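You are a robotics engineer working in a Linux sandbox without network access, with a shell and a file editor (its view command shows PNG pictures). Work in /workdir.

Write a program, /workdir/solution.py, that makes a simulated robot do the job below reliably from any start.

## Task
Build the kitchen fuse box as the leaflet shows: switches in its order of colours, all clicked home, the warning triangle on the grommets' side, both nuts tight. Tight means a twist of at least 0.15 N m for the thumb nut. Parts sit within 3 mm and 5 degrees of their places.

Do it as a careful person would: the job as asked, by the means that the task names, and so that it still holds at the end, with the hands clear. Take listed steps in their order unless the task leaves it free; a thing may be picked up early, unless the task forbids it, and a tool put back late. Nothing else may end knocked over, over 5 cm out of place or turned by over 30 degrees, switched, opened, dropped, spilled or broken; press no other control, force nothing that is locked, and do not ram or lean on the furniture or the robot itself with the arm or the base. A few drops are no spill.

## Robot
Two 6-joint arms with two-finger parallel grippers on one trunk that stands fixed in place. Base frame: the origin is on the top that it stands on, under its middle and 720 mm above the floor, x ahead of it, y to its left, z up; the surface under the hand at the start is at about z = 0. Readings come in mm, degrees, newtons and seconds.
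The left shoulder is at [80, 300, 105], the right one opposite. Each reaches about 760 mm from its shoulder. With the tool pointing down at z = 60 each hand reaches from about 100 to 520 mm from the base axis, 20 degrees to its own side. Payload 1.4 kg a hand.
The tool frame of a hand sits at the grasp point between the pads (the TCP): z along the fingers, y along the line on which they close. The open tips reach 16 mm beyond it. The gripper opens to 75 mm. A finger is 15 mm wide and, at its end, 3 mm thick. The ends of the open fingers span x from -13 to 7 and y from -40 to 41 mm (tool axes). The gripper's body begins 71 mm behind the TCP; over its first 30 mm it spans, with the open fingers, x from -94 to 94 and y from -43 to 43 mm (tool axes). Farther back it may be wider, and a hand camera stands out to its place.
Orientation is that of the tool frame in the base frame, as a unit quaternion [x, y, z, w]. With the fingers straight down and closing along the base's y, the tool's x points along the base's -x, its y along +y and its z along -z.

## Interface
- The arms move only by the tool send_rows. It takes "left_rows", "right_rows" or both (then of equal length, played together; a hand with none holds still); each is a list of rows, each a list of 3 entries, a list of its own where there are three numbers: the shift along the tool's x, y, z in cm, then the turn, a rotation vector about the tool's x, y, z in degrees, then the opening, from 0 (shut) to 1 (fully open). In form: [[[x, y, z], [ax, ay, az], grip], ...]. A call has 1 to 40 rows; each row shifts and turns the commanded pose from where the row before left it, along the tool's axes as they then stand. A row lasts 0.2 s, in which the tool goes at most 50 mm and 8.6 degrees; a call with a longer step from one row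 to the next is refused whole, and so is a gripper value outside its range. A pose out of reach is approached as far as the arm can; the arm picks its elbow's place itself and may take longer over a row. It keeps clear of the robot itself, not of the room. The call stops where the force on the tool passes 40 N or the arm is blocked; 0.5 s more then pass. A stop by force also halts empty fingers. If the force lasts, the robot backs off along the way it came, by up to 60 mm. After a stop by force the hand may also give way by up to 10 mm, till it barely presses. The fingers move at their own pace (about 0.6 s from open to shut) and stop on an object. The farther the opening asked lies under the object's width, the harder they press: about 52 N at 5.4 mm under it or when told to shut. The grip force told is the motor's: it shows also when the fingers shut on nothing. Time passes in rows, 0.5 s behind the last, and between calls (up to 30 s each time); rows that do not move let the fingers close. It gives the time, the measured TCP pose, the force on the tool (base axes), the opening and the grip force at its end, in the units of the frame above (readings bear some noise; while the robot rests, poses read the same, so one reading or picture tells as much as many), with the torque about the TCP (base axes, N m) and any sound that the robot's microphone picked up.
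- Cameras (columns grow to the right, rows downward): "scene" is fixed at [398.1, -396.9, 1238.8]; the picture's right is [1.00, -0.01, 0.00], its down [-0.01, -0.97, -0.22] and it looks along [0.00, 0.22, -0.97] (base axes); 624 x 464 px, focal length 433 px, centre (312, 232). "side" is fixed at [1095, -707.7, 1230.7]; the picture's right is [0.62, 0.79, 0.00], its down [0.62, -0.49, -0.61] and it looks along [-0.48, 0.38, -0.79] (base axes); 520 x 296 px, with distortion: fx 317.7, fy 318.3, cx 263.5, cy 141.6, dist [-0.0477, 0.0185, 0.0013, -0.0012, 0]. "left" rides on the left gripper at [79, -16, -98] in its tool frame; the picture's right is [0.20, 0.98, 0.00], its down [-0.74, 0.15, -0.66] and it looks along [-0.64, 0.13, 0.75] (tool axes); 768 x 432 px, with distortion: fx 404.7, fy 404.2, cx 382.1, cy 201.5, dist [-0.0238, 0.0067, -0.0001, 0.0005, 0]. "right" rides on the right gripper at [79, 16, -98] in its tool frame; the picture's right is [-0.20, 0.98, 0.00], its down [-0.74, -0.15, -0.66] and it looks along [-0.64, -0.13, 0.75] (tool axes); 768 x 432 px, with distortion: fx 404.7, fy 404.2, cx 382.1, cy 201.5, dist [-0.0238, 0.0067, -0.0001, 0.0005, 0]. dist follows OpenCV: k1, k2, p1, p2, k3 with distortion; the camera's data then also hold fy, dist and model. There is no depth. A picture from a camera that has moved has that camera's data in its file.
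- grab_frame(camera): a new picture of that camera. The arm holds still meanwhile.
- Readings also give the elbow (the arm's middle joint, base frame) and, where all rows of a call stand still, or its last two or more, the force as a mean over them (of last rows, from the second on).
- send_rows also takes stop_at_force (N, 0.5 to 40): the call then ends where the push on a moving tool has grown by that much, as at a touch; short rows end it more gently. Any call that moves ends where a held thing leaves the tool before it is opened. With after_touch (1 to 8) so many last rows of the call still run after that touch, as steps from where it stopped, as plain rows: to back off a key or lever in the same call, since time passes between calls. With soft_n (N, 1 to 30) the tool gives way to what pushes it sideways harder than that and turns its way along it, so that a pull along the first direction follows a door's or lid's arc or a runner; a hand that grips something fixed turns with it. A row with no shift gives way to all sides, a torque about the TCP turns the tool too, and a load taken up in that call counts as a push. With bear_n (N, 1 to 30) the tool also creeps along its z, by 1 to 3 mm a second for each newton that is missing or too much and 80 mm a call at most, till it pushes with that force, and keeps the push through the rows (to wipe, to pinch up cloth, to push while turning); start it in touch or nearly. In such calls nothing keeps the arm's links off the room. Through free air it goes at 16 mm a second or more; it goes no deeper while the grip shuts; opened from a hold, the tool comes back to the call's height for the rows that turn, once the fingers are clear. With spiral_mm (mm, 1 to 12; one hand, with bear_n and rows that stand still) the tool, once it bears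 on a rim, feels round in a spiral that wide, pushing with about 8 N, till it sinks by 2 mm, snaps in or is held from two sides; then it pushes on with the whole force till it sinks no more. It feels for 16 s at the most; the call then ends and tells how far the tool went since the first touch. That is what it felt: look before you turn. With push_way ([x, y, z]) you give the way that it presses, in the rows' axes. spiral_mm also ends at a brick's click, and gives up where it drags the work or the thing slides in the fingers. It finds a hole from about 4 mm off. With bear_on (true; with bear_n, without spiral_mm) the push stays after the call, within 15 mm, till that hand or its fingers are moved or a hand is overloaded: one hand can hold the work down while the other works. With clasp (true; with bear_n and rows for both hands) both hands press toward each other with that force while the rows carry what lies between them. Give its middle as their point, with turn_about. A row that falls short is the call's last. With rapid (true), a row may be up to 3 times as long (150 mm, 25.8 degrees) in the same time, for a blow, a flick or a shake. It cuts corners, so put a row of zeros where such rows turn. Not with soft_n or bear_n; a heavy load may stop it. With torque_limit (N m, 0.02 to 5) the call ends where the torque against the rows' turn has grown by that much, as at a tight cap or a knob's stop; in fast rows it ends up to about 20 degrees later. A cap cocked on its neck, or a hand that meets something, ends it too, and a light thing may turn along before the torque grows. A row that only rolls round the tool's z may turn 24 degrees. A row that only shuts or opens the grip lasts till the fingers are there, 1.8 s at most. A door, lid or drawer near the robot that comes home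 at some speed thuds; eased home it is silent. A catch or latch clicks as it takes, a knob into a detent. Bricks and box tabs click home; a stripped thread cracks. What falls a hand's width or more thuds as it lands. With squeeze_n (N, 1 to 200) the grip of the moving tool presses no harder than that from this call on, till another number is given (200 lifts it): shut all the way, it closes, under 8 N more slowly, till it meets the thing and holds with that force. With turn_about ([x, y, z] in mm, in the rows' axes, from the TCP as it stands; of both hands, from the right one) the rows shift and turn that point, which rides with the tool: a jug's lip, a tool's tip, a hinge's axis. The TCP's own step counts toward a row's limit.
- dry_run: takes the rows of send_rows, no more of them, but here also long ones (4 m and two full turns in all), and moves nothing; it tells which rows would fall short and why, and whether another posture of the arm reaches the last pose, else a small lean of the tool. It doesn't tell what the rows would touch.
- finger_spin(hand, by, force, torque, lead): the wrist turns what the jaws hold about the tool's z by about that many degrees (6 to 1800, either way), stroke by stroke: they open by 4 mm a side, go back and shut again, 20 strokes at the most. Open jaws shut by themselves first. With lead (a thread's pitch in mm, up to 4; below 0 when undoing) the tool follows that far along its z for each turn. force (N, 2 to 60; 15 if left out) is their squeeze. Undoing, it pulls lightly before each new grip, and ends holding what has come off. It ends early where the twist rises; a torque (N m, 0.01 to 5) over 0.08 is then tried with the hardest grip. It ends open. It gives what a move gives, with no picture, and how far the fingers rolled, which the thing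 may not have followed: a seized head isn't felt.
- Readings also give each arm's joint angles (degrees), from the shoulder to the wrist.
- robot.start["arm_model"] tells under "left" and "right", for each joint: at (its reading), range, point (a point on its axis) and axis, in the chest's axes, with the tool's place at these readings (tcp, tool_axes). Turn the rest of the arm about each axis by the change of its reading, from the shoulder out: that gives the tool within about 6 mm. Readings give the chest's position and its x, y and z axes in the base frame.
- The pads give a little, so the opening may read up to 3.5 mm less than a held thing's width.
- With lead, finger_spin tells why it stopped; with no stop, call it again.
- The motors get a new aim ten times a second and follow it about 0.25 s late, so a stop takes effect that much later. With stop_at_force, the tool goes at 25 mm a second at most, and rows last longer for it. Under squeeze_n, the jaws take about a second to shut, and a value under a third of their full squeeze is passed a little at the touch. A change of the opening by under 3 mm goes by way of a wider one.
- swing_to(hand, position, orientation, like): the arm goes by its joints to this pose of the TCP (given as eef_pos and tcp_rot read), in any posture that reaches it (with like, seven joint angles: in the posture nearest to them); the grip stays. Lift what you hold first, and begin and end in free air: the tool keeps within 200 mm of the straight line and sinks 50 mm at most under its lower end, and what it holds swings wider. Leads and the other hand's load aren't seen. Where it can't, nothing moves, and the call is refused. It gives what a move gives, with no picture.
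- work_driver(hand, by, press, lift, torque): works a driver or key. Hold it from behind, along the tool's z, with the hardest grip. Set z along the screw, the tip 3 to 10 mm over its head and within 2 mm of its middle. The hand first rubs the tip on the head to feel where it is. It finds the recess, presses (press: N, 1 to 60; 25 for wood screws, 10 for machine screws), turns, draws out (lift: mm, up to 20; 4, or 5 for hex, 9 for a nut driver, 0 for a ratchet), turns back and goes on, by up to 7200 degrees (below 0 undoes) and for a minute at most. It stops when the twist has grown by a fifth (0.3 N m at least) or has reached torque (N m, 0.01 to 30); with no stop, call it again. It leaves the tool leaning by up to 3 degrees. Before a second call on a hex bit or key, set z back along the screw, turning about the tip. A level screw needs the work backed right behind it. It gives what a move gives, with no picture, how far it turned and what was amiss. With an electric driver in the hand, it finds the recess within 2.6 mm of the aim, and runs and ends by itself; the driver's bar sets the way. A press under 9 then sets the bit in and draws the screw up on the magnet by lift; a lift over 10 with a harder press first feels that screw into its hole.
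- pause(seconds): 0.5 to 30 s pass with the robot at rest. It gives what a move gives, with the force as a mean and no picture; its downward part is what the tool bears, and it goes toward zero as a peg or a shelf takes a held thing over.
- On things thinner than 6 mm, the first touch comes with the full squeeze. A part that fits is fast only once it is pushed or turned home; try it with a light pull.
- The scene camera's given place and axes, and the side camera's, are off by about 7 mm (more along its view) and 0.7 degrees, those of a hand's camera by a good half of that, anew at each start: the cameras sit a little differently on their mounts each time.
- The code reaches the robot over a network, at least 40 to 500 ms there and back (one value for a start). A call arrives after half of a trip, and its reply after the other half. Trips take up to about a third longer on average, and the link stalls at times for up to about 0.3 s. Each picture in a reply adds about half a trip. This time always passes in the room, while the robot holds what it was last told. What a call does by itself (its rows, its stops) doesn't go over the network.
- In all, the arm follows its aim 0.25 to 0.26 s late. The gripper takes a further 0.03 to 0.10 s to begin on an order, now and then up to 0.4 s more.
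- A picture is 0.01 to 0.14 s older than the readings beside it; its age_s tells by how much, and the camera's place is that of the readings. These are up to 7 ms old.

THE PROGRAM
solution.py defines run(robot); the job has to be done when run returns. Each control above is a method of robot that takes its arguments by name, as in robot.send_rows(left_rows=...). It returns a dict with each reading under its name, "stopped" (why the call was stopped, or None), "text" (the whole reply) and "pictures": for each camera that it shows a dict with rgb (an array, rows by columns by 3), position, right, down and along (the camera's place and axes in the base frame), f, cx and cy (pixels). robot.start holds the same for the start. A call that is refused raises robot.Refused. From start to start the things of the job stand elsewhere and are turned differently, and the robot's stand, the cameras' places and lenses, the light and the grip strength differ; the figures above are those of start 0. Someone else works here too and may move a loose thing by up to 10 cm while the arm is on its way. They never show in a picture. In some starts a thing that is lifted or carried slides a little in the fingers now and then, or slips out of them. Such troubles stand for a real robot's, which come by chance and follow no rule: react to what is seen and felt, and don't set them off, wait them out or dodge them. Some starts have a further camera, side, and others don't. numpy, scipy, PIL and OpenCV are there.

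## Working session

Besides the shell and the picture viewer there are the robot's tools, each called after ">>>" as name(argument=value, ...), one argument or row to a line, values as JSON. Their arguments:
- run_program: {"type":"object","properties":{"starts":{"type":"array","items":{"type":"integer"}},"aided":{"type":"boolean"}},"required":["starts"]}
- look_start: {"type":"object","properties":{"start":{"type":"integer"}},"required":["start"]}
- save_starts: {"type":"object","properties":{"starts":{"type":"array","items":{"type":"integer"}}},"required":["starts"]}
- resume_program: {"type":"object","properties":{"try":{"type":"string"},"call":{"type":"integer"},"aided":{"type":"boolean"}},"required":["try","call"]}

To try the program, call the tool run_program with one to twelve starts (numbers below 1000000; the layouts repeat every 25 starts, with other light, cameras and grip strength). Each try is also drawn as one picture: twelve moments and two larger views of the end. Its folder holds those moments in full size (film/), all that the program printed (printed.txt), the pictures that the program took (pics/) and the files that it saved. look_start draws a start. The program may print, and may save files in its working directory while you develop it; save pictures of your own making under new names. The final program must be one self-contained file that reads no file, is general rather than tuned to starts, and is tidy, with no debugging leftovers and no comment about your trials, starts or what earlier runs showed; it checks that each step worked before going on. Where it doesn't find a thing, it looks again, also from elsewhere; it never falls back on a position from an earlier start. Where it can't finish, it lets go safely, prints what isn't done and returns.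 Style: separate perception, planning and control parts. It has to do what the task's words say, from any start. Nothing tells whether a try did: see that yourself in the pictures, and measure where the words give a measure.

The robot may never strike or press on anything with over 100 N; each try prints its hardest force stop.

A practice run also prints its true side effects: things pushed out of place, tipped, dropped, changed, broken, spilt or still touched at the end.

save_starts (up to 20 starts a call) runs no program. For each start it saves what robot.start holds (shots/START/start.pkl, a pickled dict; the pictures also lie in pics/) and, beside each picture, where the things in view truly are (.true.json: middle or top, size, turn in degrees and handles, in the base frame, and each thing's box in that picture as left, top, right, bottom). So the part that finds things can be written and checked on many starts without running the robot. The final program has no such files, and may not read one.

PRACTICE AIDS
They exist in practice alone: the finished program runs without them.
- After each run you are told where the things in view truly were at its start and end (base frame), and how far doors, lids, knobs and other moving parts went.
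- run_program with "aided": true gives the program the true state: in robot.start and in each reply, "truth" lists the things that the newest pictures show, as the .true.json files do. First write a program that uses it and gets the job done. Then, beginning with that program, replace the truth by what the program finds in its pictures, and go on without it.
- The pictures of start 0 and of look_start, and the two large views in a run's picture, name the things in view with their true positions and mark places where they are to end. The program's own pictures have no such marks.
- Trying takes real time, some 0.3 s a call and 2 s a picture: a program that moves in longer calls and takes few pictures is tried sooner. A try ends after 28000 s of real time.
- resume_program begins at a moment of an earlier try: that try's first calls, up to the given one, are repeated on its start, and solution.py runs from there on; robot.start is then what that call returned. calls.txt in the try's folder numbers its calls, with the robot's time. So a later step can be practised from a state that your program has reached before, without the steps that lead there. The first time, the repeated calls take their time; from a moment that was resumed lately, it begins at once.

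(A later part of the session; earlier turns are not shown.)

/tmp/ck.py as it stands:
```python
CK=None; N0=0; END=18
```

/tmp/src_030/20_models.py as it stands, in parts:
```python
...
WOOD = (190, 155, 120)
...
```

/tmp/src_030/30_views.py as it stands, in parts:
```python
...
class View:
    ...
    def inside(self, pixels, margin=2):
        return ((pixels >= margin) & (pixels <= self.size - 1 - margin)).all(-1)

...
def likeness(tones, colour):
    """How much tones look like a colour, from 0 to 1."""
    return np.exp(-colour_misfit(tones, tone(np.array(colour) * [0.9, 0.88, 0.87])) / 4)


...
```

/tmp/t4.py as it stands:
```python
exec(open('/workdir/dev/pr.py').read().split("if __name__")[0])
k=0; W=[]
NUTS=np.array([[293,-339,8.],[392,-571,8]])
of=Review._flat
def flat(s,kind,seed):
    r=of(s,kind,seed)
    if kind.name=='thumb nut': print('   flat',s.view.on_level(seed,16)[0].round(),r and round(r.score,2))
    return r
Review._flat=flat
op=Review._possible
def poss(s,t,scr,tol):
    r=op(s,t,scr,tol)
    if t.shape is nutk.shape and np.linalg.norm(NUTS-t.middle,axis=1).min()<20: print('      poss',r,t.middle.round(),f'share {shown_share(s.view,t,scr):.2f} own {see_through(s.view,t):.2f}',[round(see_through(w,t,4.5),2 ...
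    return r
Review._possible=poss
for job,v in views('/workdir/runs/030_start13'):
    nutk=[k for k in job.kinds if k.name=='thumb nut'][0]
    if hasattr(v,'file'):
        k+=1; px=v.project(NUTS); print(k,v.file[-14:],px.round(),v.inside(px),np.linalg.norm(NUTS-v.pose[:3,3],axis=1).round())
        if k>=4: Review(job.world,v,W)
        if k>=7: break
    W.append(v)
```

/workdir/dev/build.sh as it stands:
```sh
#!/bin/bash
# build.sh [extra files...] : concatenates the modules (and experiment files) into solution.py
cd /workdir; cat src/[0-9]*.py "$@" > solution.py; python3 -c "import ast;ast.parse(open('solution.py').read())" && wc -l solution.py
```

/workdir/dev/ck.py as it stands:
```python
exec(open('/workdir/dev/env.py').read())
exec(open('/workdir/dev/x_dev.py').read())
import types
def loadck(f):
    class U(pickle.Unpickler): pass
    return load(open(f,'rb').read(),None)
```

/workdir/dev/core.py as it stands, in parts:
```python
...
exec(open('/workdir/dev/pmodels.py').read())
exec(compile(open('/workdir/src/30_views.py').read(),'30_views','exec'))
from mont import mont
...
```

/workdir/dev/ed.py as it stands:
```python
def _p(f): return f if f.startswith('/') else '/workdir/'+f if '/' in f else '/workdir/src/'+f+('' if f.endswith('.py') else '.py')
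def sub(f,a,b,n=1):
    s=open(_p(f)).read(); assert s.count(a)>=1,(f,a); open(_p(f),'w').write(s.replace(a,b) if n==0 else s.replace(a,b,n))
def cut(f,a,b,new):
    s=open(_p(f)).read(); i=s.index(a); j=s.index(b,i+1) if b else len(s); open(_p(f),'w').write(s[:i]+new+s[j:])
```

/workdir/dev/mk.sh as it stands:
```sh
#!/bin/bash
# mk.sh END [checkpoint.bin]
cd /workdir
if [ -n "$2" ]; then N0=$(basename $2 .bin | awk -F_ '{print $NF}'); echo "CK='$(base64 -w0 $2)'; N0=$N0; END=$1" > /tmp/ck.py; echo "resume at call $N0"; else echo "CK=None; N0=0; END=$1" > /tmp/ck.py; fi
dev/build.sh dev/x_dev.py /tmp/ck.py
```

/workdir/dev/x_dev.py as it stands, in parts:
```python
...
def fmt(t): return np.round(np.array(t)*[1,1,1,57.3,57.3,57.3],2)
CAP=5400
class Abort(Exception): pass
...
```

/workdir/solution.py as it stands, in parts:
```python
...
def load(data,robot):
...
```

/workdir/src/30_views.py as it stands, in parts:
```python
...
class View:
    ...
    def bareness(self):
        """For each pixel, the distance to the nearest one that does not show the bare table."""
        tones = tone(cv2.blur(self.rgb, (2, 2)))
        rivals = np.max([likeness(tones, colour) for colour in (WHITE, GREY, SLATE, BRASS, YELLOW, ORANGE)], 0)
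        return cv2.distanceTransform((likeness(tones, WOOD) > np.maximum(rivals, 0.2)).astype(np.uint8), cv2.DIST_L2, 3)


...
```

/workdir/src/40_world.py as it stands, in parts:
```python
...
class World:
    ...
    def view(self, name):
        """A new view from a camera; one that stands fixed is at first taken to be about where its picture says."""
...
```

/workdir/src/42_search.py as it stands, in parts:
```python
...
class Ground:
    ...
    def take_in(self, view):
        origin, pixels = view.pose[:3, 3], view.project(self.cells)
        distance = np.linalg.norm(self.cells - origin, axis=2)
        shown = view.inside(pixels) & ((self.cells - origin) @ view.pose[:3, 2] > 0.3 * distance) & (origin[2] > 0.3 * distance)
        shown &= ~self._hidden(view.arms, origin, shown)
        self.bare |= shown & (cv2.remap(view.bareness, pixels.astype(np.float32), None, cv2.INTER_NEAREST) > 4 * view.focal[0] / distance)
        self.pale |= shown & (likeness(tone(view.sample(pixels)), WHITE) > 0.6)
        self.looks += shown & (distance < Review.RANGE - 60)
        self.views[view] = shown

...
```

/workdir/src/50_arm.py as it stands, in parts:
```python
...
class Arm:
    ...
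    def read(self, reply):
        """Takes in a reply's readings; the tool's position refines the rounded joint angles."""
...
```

```bash
cd /workdir; export OMP_NUM_THREADS=1 OPENBLAS_NUM_THREADS=1; cat > /tmp/e5.py <<'EOF'
exec(open('/workdir/dev/ed.py').read())
sub('30_views',"""        \"\"\"For each pixel, the distance to the nearest one that does not show the bare table.\"\"\"
""","""        \"\"\"For each pixel, the distance to the nearest one that does not show the bare table, or to the picture's edge.\"\"\"
""")
sub('30_views',"""        return cv2.distanceTransform((likeness(tones, WOOD) > np.maximum(rivals, 0.2)).astype(np.uint8), cv2.DIST_L2, 3)
""","""        bare = np.pad(likeness(tones, WOOD) > np.maximum(rivals, 0.2), 1).astype(np.uint8)
        return np.ascontiguousarray(cv2.distanceTransform(bare, cv2.DIST_L2, 3)[1:-1, 1:-1])
""")
EOF
python /tmp/e5.py; sed -i 's/if k>=7: break/if k>=5: break/' /tmp/t4.py; python /tmp/t4.py 2>&1 | cut -c1-170 | tail -12; grep -n "def pixel_grid" -A10 src/35_fitting.py
```

```text
 [271. 372.]] [ True  True] [763. 999.]
4 /064_right.png [[-13. 325.]
 [353. 379.]] [False  True] [385. 341.]
   flat [ 303. -394.   16.] None
5 /068_right.png [[ 42. 219.]
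 [341. 277.]] [ True  True] [434. 359.]
      poss True [ 291. -336.    8.] share 1.00 own 0.00 [0.08, 0.07, 0.0, 0.0, 0.0, 0.0]
      poss True [ 291. -336.    8.] share 1.00 own 0.00 [0.08, 0.07, 0.0, 0.0, 0.0, 0.06]
   flat [ 291. -338.   16.] 1.36
   flat [ 758. -804.   16.] None
   flat [ 309. -394.   16.] None
   flat [ 760. -698.   16.] None
28:def pixel_grid(view, thing, count):
29-    """About so many pixel places, in rows and columns, over where a thing shows."""
30-    pixels = view.project(apply(thing.pose, thing.shape.corners))
31-    low = np.clip(pixels.min(0), 2, view.size - 5)
32-    high = np.clip(pixels.max(0), low + 1, view.size - 3)
33-    step = max(1.0, np.sqrt(np.prod(high - low) / count))
34-    return np.stack(np.meshgrid(np.arange(low[0], high[0], step), np.arange(low[1], high[1], step)), -1)
35-
36-
37-def colour_cover(view, thing, others):
38-    """Share of the thing's visible faces that show its colours, small faces counting for more."""
```

```bash
cd /workdir; python - <<'EOF'
exec(open('/workdir/dev/ed.py').read())
sub('42_search',"shown = view.inside(pixels) & ((self.cells","shown = view.inside(pixels, 10) & ((self.cells")
EOF
rm -rf /tmp/src_032; cp -r src /tmp/src_032; sed -i 's/^CAP=5400/CAP=6600/' dev/x_dev.py; dev/mk.sh 18
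```

```text
3220 solution.py
```

>>> run_program(
  starts=[15,20,5,24,41,28,33,37,35,26,44,38],
  aided=true,
)

```text
start 15: the program ran to its end; ended at 3217 s after 1065 calls; force stops 0; side effects: none; picture: runs/032_start15/film.png
truly, at the start (base frame, mm): busbar comb middle [125.0, 149.0, 5.0], turned -55.0 degrees; cable grommet middle [240.0, 42.0, 10.0], turned 88.0 degrees; cable grommet middle [324.0, -325.0, 10.0], turned -155.0 degrees; fuse box cover middle [536.0, -499.0, 34.0], turned -9.0 degrees; red main switch middle [318.0, 274.0, 41.0], turned 169.0 degrees; surge protector base middle [631.0, 181.0, 29.0], turned -109.0 degrees; black leakage switch middle [530.0, 319.0, 41.0], turned -126.0 degrees; purple hob breaker middle [359.0, 91.0, 41.0], turned -97.0 degrees; blue oven breaker middle [374.0, -18.0, 41.0], turned -65.0 degrees; yellow socket breaker middle [406.0, 223.0, 41.0], turned -95.0 degrees; orange fridge breaker middle [338.0, 42.0, 41.0], turned -99.0 degrees; green light breaker middle [378.0, 158.0, 41.0], turned -67.0 degrees; surge cartridge middle [491.0, 158.0, 12.0], turned 125.0 degrees; blue neutral bar middle [230.0, 171.0, 12.0], turned -87.0 degrees; green earth bar middle [102.0, 1.0, 12.0], turned 139.0 degrees; clear window middle [207.0, -362.0, 9.0], turned -54.0 degrees
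truly, at the end (base frame, mm): busbar comb middle [296.0, -215.0, 72.0], turned 90.0 degrees; cable grommet middle [247.0, -125.0, 26.0], turned 90.0 degrees; cable grommet middle [246.0, -180.0, 26.0], turned -90.0 degrees; fuse box cover middle [331.0, -181.0, 71.0], turned -90.0 degrees; red main switch middle [330.0, -108.0, 59.0], turned -90.0 degrees; surge protector base middle [330.0, -135.0, 48.0], turned -90.0 degrees; black leakage switch middle [330.0, -162.0, 59.0], turned -90.0 degrees; purple hob breaker middle [330.0, -189.0, 59.0], turned -90.0 degrees; blue oven breaker middle [330.0, -207.0, 59.0], turned -90.0 degrees; yellow socket breaker middle [330.0, -225.0, 59.0], turned -90.0 degrees; orange fridge breaker middle [330.0, -243.0, 59.0], turned -90.0 degrees; green light breaker middle [330.0, -261.0, 59.0], turned -90.0 degrees; surge cartridge middle [330.0, -135.0, 80.0], turned 90.0 degrees; blue neutral bar middle [394.0, -155.0, 28.0], turned 90.0 degrees; green earth bar middle [394.0, -235.0, 28.0], turned -90.0 degrees; clear window middle [331.0, -181.0, 110.0], turned 90.0 degrees
done 18 retries 2|The fuse box is built.|[1065 t=3216] wall 4944 robot 2165|

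start 20: the program ran to its end; ended at 2913 s after 1123 calls; force stops 0; side effects: none; picture: runs/032_start20/film.png
truly, at the start (base frame, mm): busbar comb middle [122.0, 175.0, 5.0], turned 152.0 degrees; cable grommet middle [229.0, 28.0, 10.0], turned -99.0 degrees; cable grommet middle [163.0, -173.0, 10.0], turned 174.0 degrees; fuse box cover middle [430.0, -139.0, 34.0], turned 131.0 degrees; red main switch middle [603.0, 598.0, 41.0], turned 103.0 degrees; surge protector base middle [15.0, 462.0, 9.0], turned -81.0 degrees; black leakage switch middle [421.0, 538.0, 41.0], turned -138.0 degrees; purple hob breaker middle [349.0, 444.0, 41.0], turned -100.0 degrees; blue oven breaker middle [286.0, 329.0, 41.0], turned -98.0 degrees; yellow socket breaker middle [302.0, 561.0, 41.0], turned -85.0 degrees; orange fridge breaker middle [347.0, 383.0, 41.0], turned -92.0 degrees; green light breaker middle [304.0, 496.0, 41.0], turned -97.0 degrees; surge cartridge middle [125.0, 652.0, 12.0], turned 2.0 degrees; blue neutral bar middle [68.0, 550.0, 12.0], turned 27.0 degrees; green earth bar middle [402.0, 656.0, 12.0], turned -16.0 degrees; clear window middle [132.0, -49.0, 9.0], turned -111.0 degrees
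truly, at the end (base frame, mm): busbar comb middle [245.0, 136.0, 72.0], turned 90.0 degrees; cable grommet middle [196.0, 225.0, 26.0], turned -90.0 degrees; cable grommet middle [196.0, 170.0, 26.0], turned -90.0 degrees; fuse box cover middle [279.0, 169.0, 71.0], turned -90.0 degrees; red main switch middle [280.0, 242.0, 59.0], turned -90.0 degrees; surge protector base middle [280.0, 215.0, 48.0], turned -90.0 degrees; black leakage switch middle [280.0, 188.0, 59.0], turned -90.0 degrees; purple hob breaker middle [280.0, 161.0, 59.0], turned -90.0 degrees; blue oven breaker middle [280.0, 143.0, 59.0], turned -90.0 degrees; yellow socket breaker middle [280.0, 125.0, 59.0], turned -90.0 degrees; orange fridge breaker middle [280.0, 107.0, 59.0], turned -90.0 degrees; green light breaker middle [280.0, 89.0, 59.0], turned -90.0 degrees; surge cartridge middle [280.0, 215.0, 80.0], turned -91.0 degrees; blue neutral bar middle [344.0, 195.0, 28.0], turned -90.0 degrees; green earth bar middle [344.0, 115.0, 28.0], turned -90.0 degrees; clear window middle [279.0, 169.0, 110.0], turned -90.0 degrees
done 18 retries 3|The fuse box is built.|[1123 t=2913] wall 4929 robot 2047|

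start 5: the program ran to its end; ended at 3446 s after 1120 calls; force stops 0; side effects: none; picture: runs/032_start5/film.png
truly, at the start (base frame, mm): busbar comb middle [136.0, -70.0, 15.0], turned -2.0 degrees; cable grommet middle [155.0, -316.0, 10.0], turned -93.0 degrees; cable grommet middle [103.0, -417.0, 10.0], turned 88.0 degrees; fuse box cover middle [466.0, -519.0, 34.0], turned -162.0 degrees; red main switch middle [343.0, 282.0, 41.0], turned 95.0 degrees; surge protector base middle [162.0, 189.0, 29.0], turned -118.0 degrees; black leakage switch middle [449.0, 231.0, 41.0], turned -74.0 degrees; purple hob breaker middle [292.0, 103.0, 41.0], turned -81.0 degrees; blue oven breaker middle [251.0, -9.0, 41.0], turned -88.0 degrees; yellow socket breaker middle [327.0, 215.0, 41.0], turned -107.0 degrees; orange fridge breaker middle [371.0, 22.0, 41.0], turned -89.0 degrees; green light breaker middle [329.0, 59.0, 41.0], turned -91.0 degrees; surge cartridge middle [92.0, -2.0, 12.0], turned 81.0 degrees; blue neutral bar middle [394.0, 129.0, 12.0], turned -58.0 degrees; green earth bar middle [124.0, -148.0, 12.0], turned 107.0 degrees; clear window middle [222.0, -457.0, 9.0], turned -71.0 degrees
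truly, at the end (base frame, mm): busbar comb middle [136.0, -70.0, 15.0], turned -2.0 degrees; cable grommet middle [196.0, -125.0, 26.0], turned 90.0 degrees; cable grommet middle [197.0, -180.0, 26.0], turned -90.0 degrees; fuse box cover middle [466.0, -519.0, 34.0], turned -162.0 degrees; red main switch middle [280.0, -108.0, 59.0], turned -90.0 degrees; surge protector base middle [280.0, -135.0, 48.0], turned -90.0 degrees; black leakage switch middle [280.0, -162.0, 59.0], turned -90.0 degrees; purple hob breaker middle [280.0, -189.0, 59.0], turned -90.0 degrees; blue oven breaker middle [280.0, -207.0, 59.0], turned -90.0 degrees; yellow socket breaker middle [280.0, -225.0, 59.0], turned -90.0 degrees; orange fridge breaker middle [280.0, -243.0, 59.0], turned -90.0 degrees; green light breaker middle [280.0, -261.0, 59.0], turned -90.0 degrees; surge cartridge middle [92.0, -2.0, 12.0], turned 81.0 degrees; blue neutral bar middle [344.0, -155.0, 28.0], turned -90.0 degrees; green earth bar middle [344.0, -235.0, 28.0], turned -90.0 degrees; clear window middle [222.0, -457.0, 9.0], turned -71.0 degrees
done 12 retries 9|Not done: busbar comb, surge cartridge, fuse box cover, thumb nut, thumb nut, clear window.|[1120 t=3446] wall 5409 robot 2099|

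start 24: the program ran to its end; ended at 2893 s after 1147 calls; force stops 0; side effects: none; picture: runs/032_start24/film.png
truly, at the start (base frame, mm): busbar comb middle [-1.0, 119.0, 5.0], turned -24.0 degrees; cable grommet middle [378.0, -426.0, 10.0], turned -119.0 degrees; cable grommet middle [111.0, -109.0, 10.0], turned -105.0 degrees; fuse box cover middle [543.0, -380.0, 34.0], turned 70.0 degrees; red main switch middle [364.0, 387.0, 41.0], turned -15.0 degrees; surge protector base middle [226.0, 54.0, 29.0], turned -100.0 degrees; black leakage switch middle [503.0, 346.0, 41.0], turned -103.0 degrees; purple hob breaker middle [302.0, 182.0, 41.0], turned -93.0 degrees; blue oven breaker middle [229.0, 105.0, 41.0], turned -87.0 degrees; yellow socket breaker middle [198.0, 315.0, 41.0], turned -121.0 degrees; orange fridge breaker middle [314.0, 145.0, 41.0], turned -90.0 degrees; green light breaker middle [322.0, 274.0, 41.0], turned -80.0 degrees; surge cartridge middle [509.0, 268.0, 12.0], turned -152.0 degrees; blue neutral bar middle [140.0, 132.0, 12.0], turned 42.0 degrees; green earth bar middle [140.0, 63.0, 12.0], turned -145.0 degrees; clear window middle [245.0, -314.0, 9.0], turned -104.0 degrees
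truly, at the end (base frame, mm): busbar comb middle [244.0, -116.0, 72.0], turned 90.0 degrees; cable grommet middle [196.0, -80.0, 26.0], turned -90.0 degrees; cable grommet middle [197.0, -25.0, 26.0], turned -90.0 degrees; fuse box cover middle [281.0, -81.0, 71.0], turned -90.0 degrees; red main switch middle [280.0, -8.0, 59.0], turned -90.0 degrees; surge protector base middle [280.0, -35.0, 48.0], turned -90.0 degrees; black leakage switch middle [280.0, -62.0, 59.0], turned -90.0 degrees; purple hob breaker middle [280.0, -89.0, 59.0], turned -90.0 degrees; blue oven breaker middle [280.0, -107.0, 59.0], turned -90.0 degrees; yellow socket breaker middle [280.0, -125.0, 59.0], turned -90.0 degrees; orange fridge breaker middle [280.0, -143.0, 59.0], turned -90.0 degrees; green light breaker middle [280.0, -161.0, 59.0], turned -91.0 degrees; surge cartridge middle [280.0, -35.0, 80.0], turned 89.0 degrees; blue neutral bar middle [344.0, -55.0, 28.0], turned -90.0 degrees; green earth bar middle [344.0, -135.0, 28.0], turned 90.0 degrees; clear window middle [281.0, -81.0, 110.0], turned 90.0 degrees
done 18 retries 2|The fuse box is built.|[1147 t=2892] wall 4637 robot 2115|

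start 41: the program ran to its end; ended at 2428 s after 939 calls; force stops 0; side effects: none; picture: runs/032_start41/film.png
truly, at the start (base frame, mm): busbar comb middle [201.0, 362.0, 5.0], turned 179.0 degrees; cable grommet middle [113.0, -79.0, 10.0], turned -166.0 degrees; cable grommet middle [41.0, 128.0, 10.0], turned -25.0 degrees; fuse box cover middle [535.0, -104.0, 34.0], turned -23.0 degrees; red main switch middle [509.0, 599.0, 41.0], turned -89.0 degrees; surge protector base middle [188.0, 576.0, 29.0], turned 164.0 degrees; black leakage switch middle [375.0, 675.0, 41.0], turned -100.0 degrees; purple hob breaker middle [340.0, 500.0, 41.0], turned -94.0 degrees; blue oven breaker middle [388.0, 398.0, 41.0], turned -88.0 degrees; yellow socket breaker middle [391.0, 596.0, 41.0], turned -76.0 degrees; orange fridge breaker middle [349.0, 443.0, 41.0], turned -102.0 degrees; green light breaker middle [448.0, 551.0, 41.0], turned -93.0 degrees; surge cartridge middle [601.0, 607.0, 12.0], turned 110.0 degrees; blue neutral bar middle [139.0, 260.0, 12.0], turned 84.0 degrees; green earth bar middle [150.0, 415.0, 12.0], turned 156.0 degrees; clear window middle [305.0, -26.0, 9.0], turned -73.0 degrees
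truly, at the end (base frame, mm): busbar comb middle [295.0, 184.0, 72.0], turned 90.0 degrees; cable grommet middle [246.0, 275.0, 26.0], turned 90.0 degrees; cable grommet middle [246.0, 220.0, 26.0], turned 90.0 degrees; fuse box cover middle [330.0, 220.0, 71.0], turned -90.0 degrees; red main switch middle [330.0, 292.0, 59.0], turned -90.0 degrees; surge protector base middle [330.0, 265.0, 48.0], turned -90.0 degrees; black leakage switch middle [330.0, 238.0, 59.0], turned -90.0 degrees; purple hob breaker middle [330.0, 211.0, 59.0], turned -90.0 degrees; blue oven breaker middle [330.0, 193.0, 59.0], turned -90.0 degrees; yellow socket breaker middle [330.0, 175.0, 59.0], turned -90.0 degrees; orange fridge breaker middle [330.0, 157.0, 59.0], turned -90.0 degrees; green light breaker middle [330.0, 139.0, 59.0], turned -90.0 degrees; surge cartridge middle [330.0, 265.0, 80.0], turned 89.0 degrees; blue neutral bar middle [394.0, 245.0, 28.0], turned 90.0 degrees; green earth bar middle [394.0, 165.0, 29.0], turned -90.0 degrees; clear window middle [330.0, 220.0, 110.0], turned 90.0 degrees
done 18 retries 4|The fuse box is built.|[939 t=2428] wall 4084 robot 1692|

start 28: the program ran to its end; ended at 3256 s after 1287 calls; force stops 0; side effects: none; picture: runs/032_start28/film.png
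truly, at the start (base frame, mm): busbar comb middle [74.0, 550.0, 5.0], turned -123.0 degrees; cable grommet middle [108.0, 46.0, 10.0], turned 159.0 degrees; cable grommet middle [145.0, 181.0, 10.0], turned 84.0 degrees; fuse box cover middle [589.0, -121.0, 34.0], turned 133.0 degrees; red main switch middle [470.0, 641.0, 41.0], turned 31.0 degrees; surge protector base middle [186.0, 388.0, 29.0], turned 96.0 degrees; black leakage switch middle [559.0, 661.0, 41.0], turned 157.0 degrees; purple hob breaker middle [359.0, 504.0, 41.0], turned -103.0 degrees; blue oven breaker middle [370.0, 411.0, 41.0], turned -89.0 degrees; yellow socket breaker middle [339.0, 601.0, 41.0], turned -122.0 degrees; orange fridge breaker middle [408.0, 456.0, 41.0], turned -89.0 degrees; green light breaker middle [477.0, 556.0, 41.0], turned -104.0 degrees; surge cartridge middle [434.0, 359.0, 12.0], turned 19.0 degrees; blue neutral bar middle [360.0, 695.0, 12.0], turned -173.0 degrees; green earth bar middle [158.0, 301.0, 12.0], turned -166.0 degrees; clear window middle [360.0, -214.0, 9.0], turned -124.0 degrees
truly, at the end (base frame, mm): busbar comb middle [296.0, 184.0, 72.0], turned 90.0 degrees; cable grommet middle [247.0, 275.0, 26.0], turned -90.0 degrees; cable grommet middle [247.0, 220.0, 26.0], turned 90.0 degrees; fuse box cover middle [331.0, 221.0, 71.0], turned -90.0 degrees; red main switch middle [330.0, 292.0, 60.0], turned -90.0 degrees; surge protector base middle [330.0, 265.0, 48.0], turned -90.0 degrees; black leakage switch middle [330.0, 238.0, 59.0], turned -90.0 degrees; purple hob breaker middle [330.0, 211.0, 59.0], turned -90.0 degrees; blue oven breaker middle [330.0, 193.0, 59.0], turned -90.0 degrees; yellow socket breaker middle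 [330.0, 175.0, 59.0], turned -90.0 degrees; orange fridge breaker middle [330.0, 157.0, 59.0], turned -90.0 degrees; green light breaker middle [330.0, 139.0, 59.0], turned -90.0 degrees; surge cartridge middle [330.0, 265.0, 80.0], turned 90.0 degrees; blue neutral bar middle [394.0, 245.0, 28.0], turned 90.0 degrees; green earth bar middle [394.0, 165.0, 28.0], turned 90.0 degrees; clear window middle [331.0, 221.0, 110.0], turned -90.0 degrees
done 18 retries 4|The fuse box is built.|[1287 t=3256] wall 5063 robot 2422|

start 33: the program ran to its end; ended at 3271 s after 1246 calls; force stops 0; side effects: none; picture: runs/032_start33/film.png
truly, at the start (base frame, mm): busbar comb middle [527.0, 579.0, 5.0], turned 3.0 degrees; cable grommet middle [222.0, 51.0, 10.0], turned -88.0 degrees; cable grommet middle [111.0, 183.0, 10.0], turned 78.0 degrees; fuse box cover middle [567.0, -92.0, 34.0], turned -87.0 degrees; red main switch middle [514.0, 533.0, 41.0], turned -89.0 degrees; surge protector base middle [389.0, 727.0, 29.0], turned 114.0 degrees; black leakage switch middle [519.0, 654.0, 41.0], turned 0.0 degrees; purple hob breaker middle [342.0, 485.0, 41.0], turned -79.0 degrees; blue oven breaker middle [348.0, 404.0, 41.0], turned -87.0 degrees; yellow socket breaker middle [306.0, 639.0, 41.0], turned -98.0 degrees; orange fridge breaker middle [364.0, 445.0, 41.0], turned -90.0 degrees; green light breaker middle [333.0, 590.0, 41.0], turned -82.0 degrees; surge cartridge middle [228.0, 366.0, 12.0], turned 62.0 degrees; blue neutral bar middle [160.0, 296.0, 12.0], turned 76.0 degrees; green earth bar middle [145.0, 477.0, 12.0], turned 19.0 degrees; clear window middle [191.0, -57.0, 9.0], turned -169.0 degrees
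truly, at the end (base frame, mm): busbar comb middle [296.0, 183.0, 72.0], turned 90.0 degrees; cable grommet middle [246.0, 275.0, 26.0], turned 90.0 degrees; cable grommet middle [247.0, 220.0, 26.0], turned 90.0 degrees; fuse box cover middle [329.0, 221.0, 71.0], turned -90.0 degrees; red main switch middle [330.0, 292.0, 59.0], turned -90.0 degrees; surge protector base middle [330.0, 265.0, 48.0], turned -90.0 degrees; black leakage switch middle [330.0, 238.0, 59.0], turned -90.0 degrees; purple hob breaker middle [330.0, 211.0, 59.0], turned -90.0 degrees; blue oven breaker middle [330.0, 193.0, 59.0], turned -90.0 degrees; yellow socket breaker middle [330.0, 175.0, 59.0], turned -90.0 degrees; orange fridge breaker middle [330.0, 157.0, 59.0], turned -90.0 degrees; green light breaker middle [330.0, 139.0, 59.0], turned -90.0 degrees; surge cartridge middle [330.0, 265.0, 81.0], turned -91.0 degrees; blue neutral bar middle [394.0, 245.0, 28.0], turned -90.0 degrees; green earth bar middle [394.0, 165.0, 28.0], turned 90.0 degrees; clear window middle [329.0, 221.0, 110.0], turned -90.0 degrees
done 18 retries 7|The fuse box is built.|[1246 t=3271] wall 5147 robot 2379|

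start 37: the program ran to its end; ended at 3190 s after 1178 calls; force stops 0; side effects: none; picture: runs/032_start37/film.png
truly, at the start (base frame, mm): busbar comb middle [154.0, 16.0, 5.0], turned 56.0 degrees; cable grommet middle [370.0, -150.0, 10.0], turned 55.0 degrees; cable grommet middle [198.0, -261.0, 10.0], turned -57.0 degrees; fuse box cover middle [516.0, -362.0, 34.0], turned 51.0 degrees; red main switch middle [470.0, 384.0, 41.0], turned -86.0 degrees; surge protector base middle [572.0, 359.0, 29.0], turned 149.0 degrees; black leakage switch middle [209.0, 478.0, 41.0], turned -173.0 degrees; purple hob breaker middle [371.0, 306.0, 41.0], turned -84.0 degrees; blue oven breaker middle [374.0, 196.0, 41.0], turned -86.0 degrees; yellow socket breaker middle [384.0, 441.0, 41.0], turned -89.0 degrees; orange fridge breaker middle [393.0, 256.0, 41.0], turned -82.0 degrees; green light breaker middle [338.0, 376.0, 41.0], turned -115.0 degrees; surge cartridge middle [212.0, 252.0, 12.0], turned 132.0 degrees; blue neutral bar middle [335.0, 522.0, 12.0], turned -108.0 degrees; green earth bar middle [167.0, 127.0, 12.0], turned 105.0 degrees; clear window middle [157.0, -152.0, 9.0], turned -23.0 degrees
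truly, at the end (base frame, mm): busbar comb middle [295.0, -16.0, 72.0], turned 90.0 degrees; cable grommet middle [247.0, 75.0, 26.0], turned 90.0 degrees; fuse box cover middle [331.0, 21.0, 71.0], turned -90.0 degrees; red main switch middle [330.0, 92.0, 59.0], turned -90.0 degrees; surge protector base middle [330.0, 65.0, 48.0], turned -90.0 degrees; black leakage switch middle [330.0, 38.0, 59.0], turned -90.0 degrees; purple hob breaker middle [330.0, 11.0, 59.0], turned -90.0 degrees; blue oven breaker middle [330.0, -7.0, 59.0], turned -90.0 degrees; yellow socket breaker middle [330.0, -25.0, 59.0], turned -90.0 degrees; orange fridge breaker middle [330.0, -43.0, 59.0], turned -90.0 degrees; green light breaker middle [330.0, -61.0, 59.0], turned -90.0 degrees; surge cartridge middle [330.0, 65.0, 81.0], turned -90.0 degrees; blue neutral bar middle [394.0, 45.0, 28.0], turned 90.0 degrees; green earth bar middle [394.0, -35.0, 28.0], turned 90.0 degrees; clear window middle [331.0, 21.0, 110.0], turned 90.0 degrees; thumb nut middle [394.0, 105.0, 97.0], turned 136.0 degrees
done 18 retries 1|The fuse box is built.|[1178 t=3190] wall 5234 robot 2161|

start 35: the program ran to its end; ended at 2490 s after 1030 calls; force stops 0; side effects: none; picture: runs/032_start35/film.png
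truly, at the start (base frame, mm): busbar comb middle [98.0, 38.0, 5.0], turned 78.0 degrees; cable grommet middle [287.0, -603.0, 10.0], turned -67.0 degrees; cable grommet middle [349.0, -587.0, 10.0], turned 88.0 degrees; fuse box cover middle [509.0, -539.0, 34.0], turned 69.0 degrees; red main switch middle [681.0, 198.0, 41.0], turned 129.0 degrees; surge protector base middle [435.0, 346.0, 29.0], turned 100.0 degrees; black leakage switch middle [310.0, 289.0, 41.0], turned -92.0 degrees; purple hob breaker middle [257.0, -19.0, 41.0], turned -53.0 degrees; blue oven breaker middle [365.0, -34.0, 41.0], turned -89.0 degrees; yellow socket breaker middle [406.0, 95.0, 41.0], turned -93.0 degrees; orange fridge breaker middle [349.0, 54.0, 41.0], turned -83.0 degrees; green light breaker middle [363.0, 171.0, 41.0], turned -125.0 degrees; surge cartridge middle [254.0, 173.0, 12.0], turned -109.0 degrees; blue neutral bar middle [437.0, 3.0, 12.0], turned 99.0 degrees; green earth bar middle [98.0, -130.0, 12.0], turned 180.0 degrees; clear window middle [229.0, -419.0, 9.0], turned -129.0 degrees
truly, at the end (base frame, mm): busbar comb middle [295.0, -216.0, 72.0], turned 90.0 degrees; cable grommet middle [247.0, -125.0, 26.0], turned 90.0 degrees; cable grommet middle [247.0, -180.0, 26.0], turned -90.0 degrees; fuse box cover middle [330.0, -181.0, 71.0], turned -90.0 degrees; red main switch middle [330.0, -108.0, 59.0], turned -90.0 degrees; surge protector base middle [330.0, -135.0, 48.0], turned -90.0 degrees; black leakage switch middle [330.0, -162.0, 59.0], turned -90.0 degrees; purple hob breaker middle [330.0, -189.0, 59.0], turned -90.0 degrees; blue oven breaker middle [330.0, -207.0, 59.0], turned -90.0 degrees; yellow socket breaker middle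 [330.0, -225.0, 59.0], turned -90.0 degrees; orange fridge breaker middle [330.0, -243.0, 59.0], turned -90.0 degrees; green light breaker middle [330.0, -261.0, 59.0], turned -90.0 degrees; surge cartridge middle [330.0, -135.0, 80.0], turned -90.0 degrees; blue neutral bar middle [394.0, -155.0, 28.0], turned 90.0 degrees; green earth bar middle [394.0, -235.0, 28.0], turned 90.0 degrees; clear window middle [330.0, -181.0, 110.0], turned -90.0 degrees
done 18 retries 2|The fuse box is built.|[1030 t=2490] wall 4237 robot 1804|

start 26: the program ran to its end; ended at 3042 s after 1161 calls; force stops 0; side effects: none; picture: runs/032_start26/film.png
truly, at the start (base frame, mm): busbar comb middle [100.0, -134.0, 5.0], turned 6.0 degrees; cable grommet middle [153.0, -327.0, 10.0], turned -18.0 degrees; cable grommet middle [197.0, -128.0, 10.0], turned -157.0 degrees; fuse box cover middle [559.0, -464.0, 34.0], turned -2.0 degrees; red main switch middle [487.0, 305.0, 41.0], turned 15.0 degrees; surge protector base middle [401.0, 292.0, 29.0], turned 40.0 degrees; black leakage switch middle [305.0, 312.0, 41.0], turned -133.0 degrees; purple hob breaker middle [398.0, 97.0, 41.0], turned -96.0 degrees; blue oven breaker middle [371.0, -3.0, 41.0], turned -68.0 degrees; yellow socket breaker middle [416.0, 219.0, 41.0], turned -89.0 degrees; orange fridge breaker middle [362.0, 49.0, 41.0], turned -93.0 degrees; green light breaker middle [393.0, 156.0, 41.0], turned -80.0 degrees; surge cartridge middle [187.0, 234.0, 12.0], turned 140.0 degrees; blue neutral bar middle [224.0, -10.0, 12.0], turned -75.0 degrees; green earth bar middle [289.0, 217.0, 12.0], turned -129.0 degrees; clear window middle [302.0, -444.0, 9.0], turned -71.0 degrees
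truly, at the end (base frame, mm): busbar comb middle [295.0, -216.0, 72.0], turned 90.0 degrees; cable grommet middle [247.0, -180.0, 26.0], turned 90.0 degrees; cable grommet middle [246.0, -125.0, 26.0], turned -90.0 degrees; fuse box cover middle [330.0, -179.0, 71.0], turned -90.0 degrees; red main switch middle [330.0, -108.0, 59.0], turned -90.0 degrees; surge protector base middle [330.0, -135.0, 48.0], turned -90.0 degrees; black leakage switch middle [330.0, -162.0, 59.0], turned -90.0 degrees; purple hob breaker middle [330.0, -189.0, 59.0], turned -90.0 degrees; blue oven breaker middle [330.0, -207.0, 59.0], turned -90.0 degrees; yellow socket breaker middle [330.0, -225.0, 59.0], turned -90.0 degrees; orange fridge breaker middle [330.0, -243.0, 59.0], turned -90.0 degrees; green light breaker middle [330.0, -261.0, 59.0], turned -90.0 degrees; surge cartridge middle [330.0, -135.0, 80.0], turned 91.0 degrees; blue neutral bar middle [394.0, -155.0, 28.0], turned 90.0 degrees; green earth bar middle [394.0, -235.0, 28.0], turned 90.0 degrees; clear window middle [330.0, -179.0, 110.0], turned 90.0 degrees
done 18 retries 2|The fuse box is built.|[1161 t=3042] wall 4679 robot 2136|

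start 44: the program ran to its end; ended at 3057 s after 1093 calls; force stops 0; side effects: none; picture: runs/032_start44/film.png
truly, at the start (base frame, mm): busbar comb middle [454.0, 455.0, 5.0], turned 94.0 degrees; cable grommet middle [454.0, 302.0, 10.0], turned 84.0 degrees; cable grommet middle [228.0, -75.0, 10.0], turned -114.0 degrees; fuse box cover middle [588.0, -92.0, 34.0], turned 97.0 degrees; red main switch middle [470.0, 552.0, 41.0], turned -85.0 degrees; surge protector base middle [566.0, 589.0, 29.0], turned 20.0 degrees; black leakage switch middle [518.0, 665.0, 41.0], turned 90.0 degrees; purple hob breaker middle [336.0, 498.0, 41.0], turned -70.0 degrees; blue oven breaker middle [264.0, 387.0, 41.0], turned -58.0 degrees; yellow socket breaker middle [267.0, 599.0, 41.0], turned -121.0 degrees; orange fridge breaker middle [374.0, 396.0, 41.0], turned -91.0 degrees; green light breaker middle [371.0, 544.0, 41.0], turned -90.0 degrees; surge cartridge middle [480.0, 738.0, 12.0], turned 39.0 degrees; blue neutral bar middle [86.0, 494.0, 12.0], turned 56.0 degrees; green earth bar middle [159.0, 676.0, 12.0], turned -46.0 degrees; clear window middle [378.0, -89.0, 9.0], turned 61.0 degrees
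truly, at the end (base frame, mm): busbar comb middle [294.0, 185.0, 72.0], turned 90.0 degrees; cable grommet middle [246.0, 220.0, 26.0], turned 90.0 degrees; cable grommet middle [246.0, 275.0, 26.0], turned 90.0 degrees; fuse box cover middle [330.0, 219.0, 71.0], turned -90.0 degrees; red main switch middle [330.0, 292.0, 59.0], turned -90.0 degrees; surge protector base middle [330.0, 265.0, 48.0], turned -90.0 degrees; black leakage switch middle [330.0, 238.0, 59.0], turned -90.0 degrees; purple hob breaker middle [330.0, 211.0, 59.0], turned -90.0 degrees; blue oven breaker middle [330.0, 193.0, 59.0], turned -90.0 degrees; yellow socket breaker middle [330.0, 175.0, 59.0], turned -90.0 degrees; orange fridge breaker middle [330.0, 157.0, 59.0], turned -90.0 degrees; green light breaker middle [330.0, 139.0, 59.0], turned -90.0 degrees; surge cartridge middle [330.0, 265.0, 80.0], turned 90.0 degrees; blue neutral bar middle [394.0, 245.0, 28.0], turned -89.0 degrees; green earth bar middle [394.0, 165.0, 28.0], turned 90.0 degrees; clear window middle [330.0, 219.0, 110.0], turned 90.0 degrees
done 18 retries 2|The fuse box is built.|[1093 t=3057] wall 4623 robot 2070|

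start 38: the program ran to its end; ended at 2825 s after 1077 calls; force stops 0; side effects: none; picture: runs/032_start38/film.png
truly, at the start (base frame, mm): busbar comb middle [133.0, 203.0, 5.0], turned 106.0 degrees; cable grommet middle [314.0, -396.0, 10.0], turned -61.0 degrees; cable grommet middle [101.0, -590.0, 10.0], turned -24.0 degrees; fuse box cover middle [583.0, -504.0, 34.0], turned 168.0 degrees; red main switch middle [255.0, 190.0, 41.0], turned 40.0 degrees; surge protector base middle [635.0, 263.0, 29.0], turned -37.0 degrees; black leakage switch middle [477.0, 172.0, 41.0], turned -126.0 degrees; purple hob breaker middle [355.0, 92.0, 41.0], turned -99.0 degrees; blue oven breaker middle [359.0, -4.0, 41.0], turned -82.0 degrees; yellow socket breaker middle [353.0, 244.0, 41.0], turned -68.0 degrees; orange fridge breaker middle [359.0, 44.0, 41.0], turned -92.0 degrees; green light breaker middle [364.0, 156.0, 41.0], turned -114.0 degrees; surge cartridge middle [450.0, 294.0, 12.0], turned 145.0 degrees; blue neutral bar middle [166.0, -98.0, 12.0], turned 115.0 degrees; green earth bar middle [219.0, 8.0, 12.0], turned -149.0 degrees; clear window middle [186.0, -437.0, 9.0], turned -172.0 degrees
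truly, at the end (base frame, mm): busbar comb middle [295.0, -216.0, 72.0], turned 90.0 degrees; cable grommet middle [246.0, -180.0, 26.0], turned 90.0 degrees; cable grommet middle [247.0, -125.0, 26.0], turned 90.0 degrees; fuse box cover middle [331.0, -180.0, 71.0], turned -90.0 degrees; red main switch middle [330.0, -108.0, 59.0], turned -90.0 degrees; surge protector base middle [330.0, -135.0, 48.0], turned -90.0 degrees; black leakage switch middle [330.0, -162.0, 59.0], turned -90.0 degrees; purple hob breaker middle [330.0, -189.0, 59.0], turned -90.0 degrees; blue oven breaker middle [330.0, -207.0, 59.0], turned -90.0 degrees; yellow socket breaker middle [330.0, -225.0, 59.0], turned -91.0 degrees; orange fridge breaker middle [330.0, -243.0, 59.0], turned -90.0 degrees; green light breaker middle [330.0, -261.0, 59.0], turned -90.0 degrees; surge cartridge middle [330.0, -135.0, 80.0], turned -89.0 degrees; blue neutral bar middle [394.0, -155.0, 28.0], turned -90.0 degrees; green earth bar middle [394.0, -235.0, 28.0], turned 90.0 degrees; clear window middle [331.0, -180.0, 110.0], turned -90.0 degrees
done 18 retries 4|The fuse box is built.|[1077 t=2825] wall 4970 robot 1957|
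```

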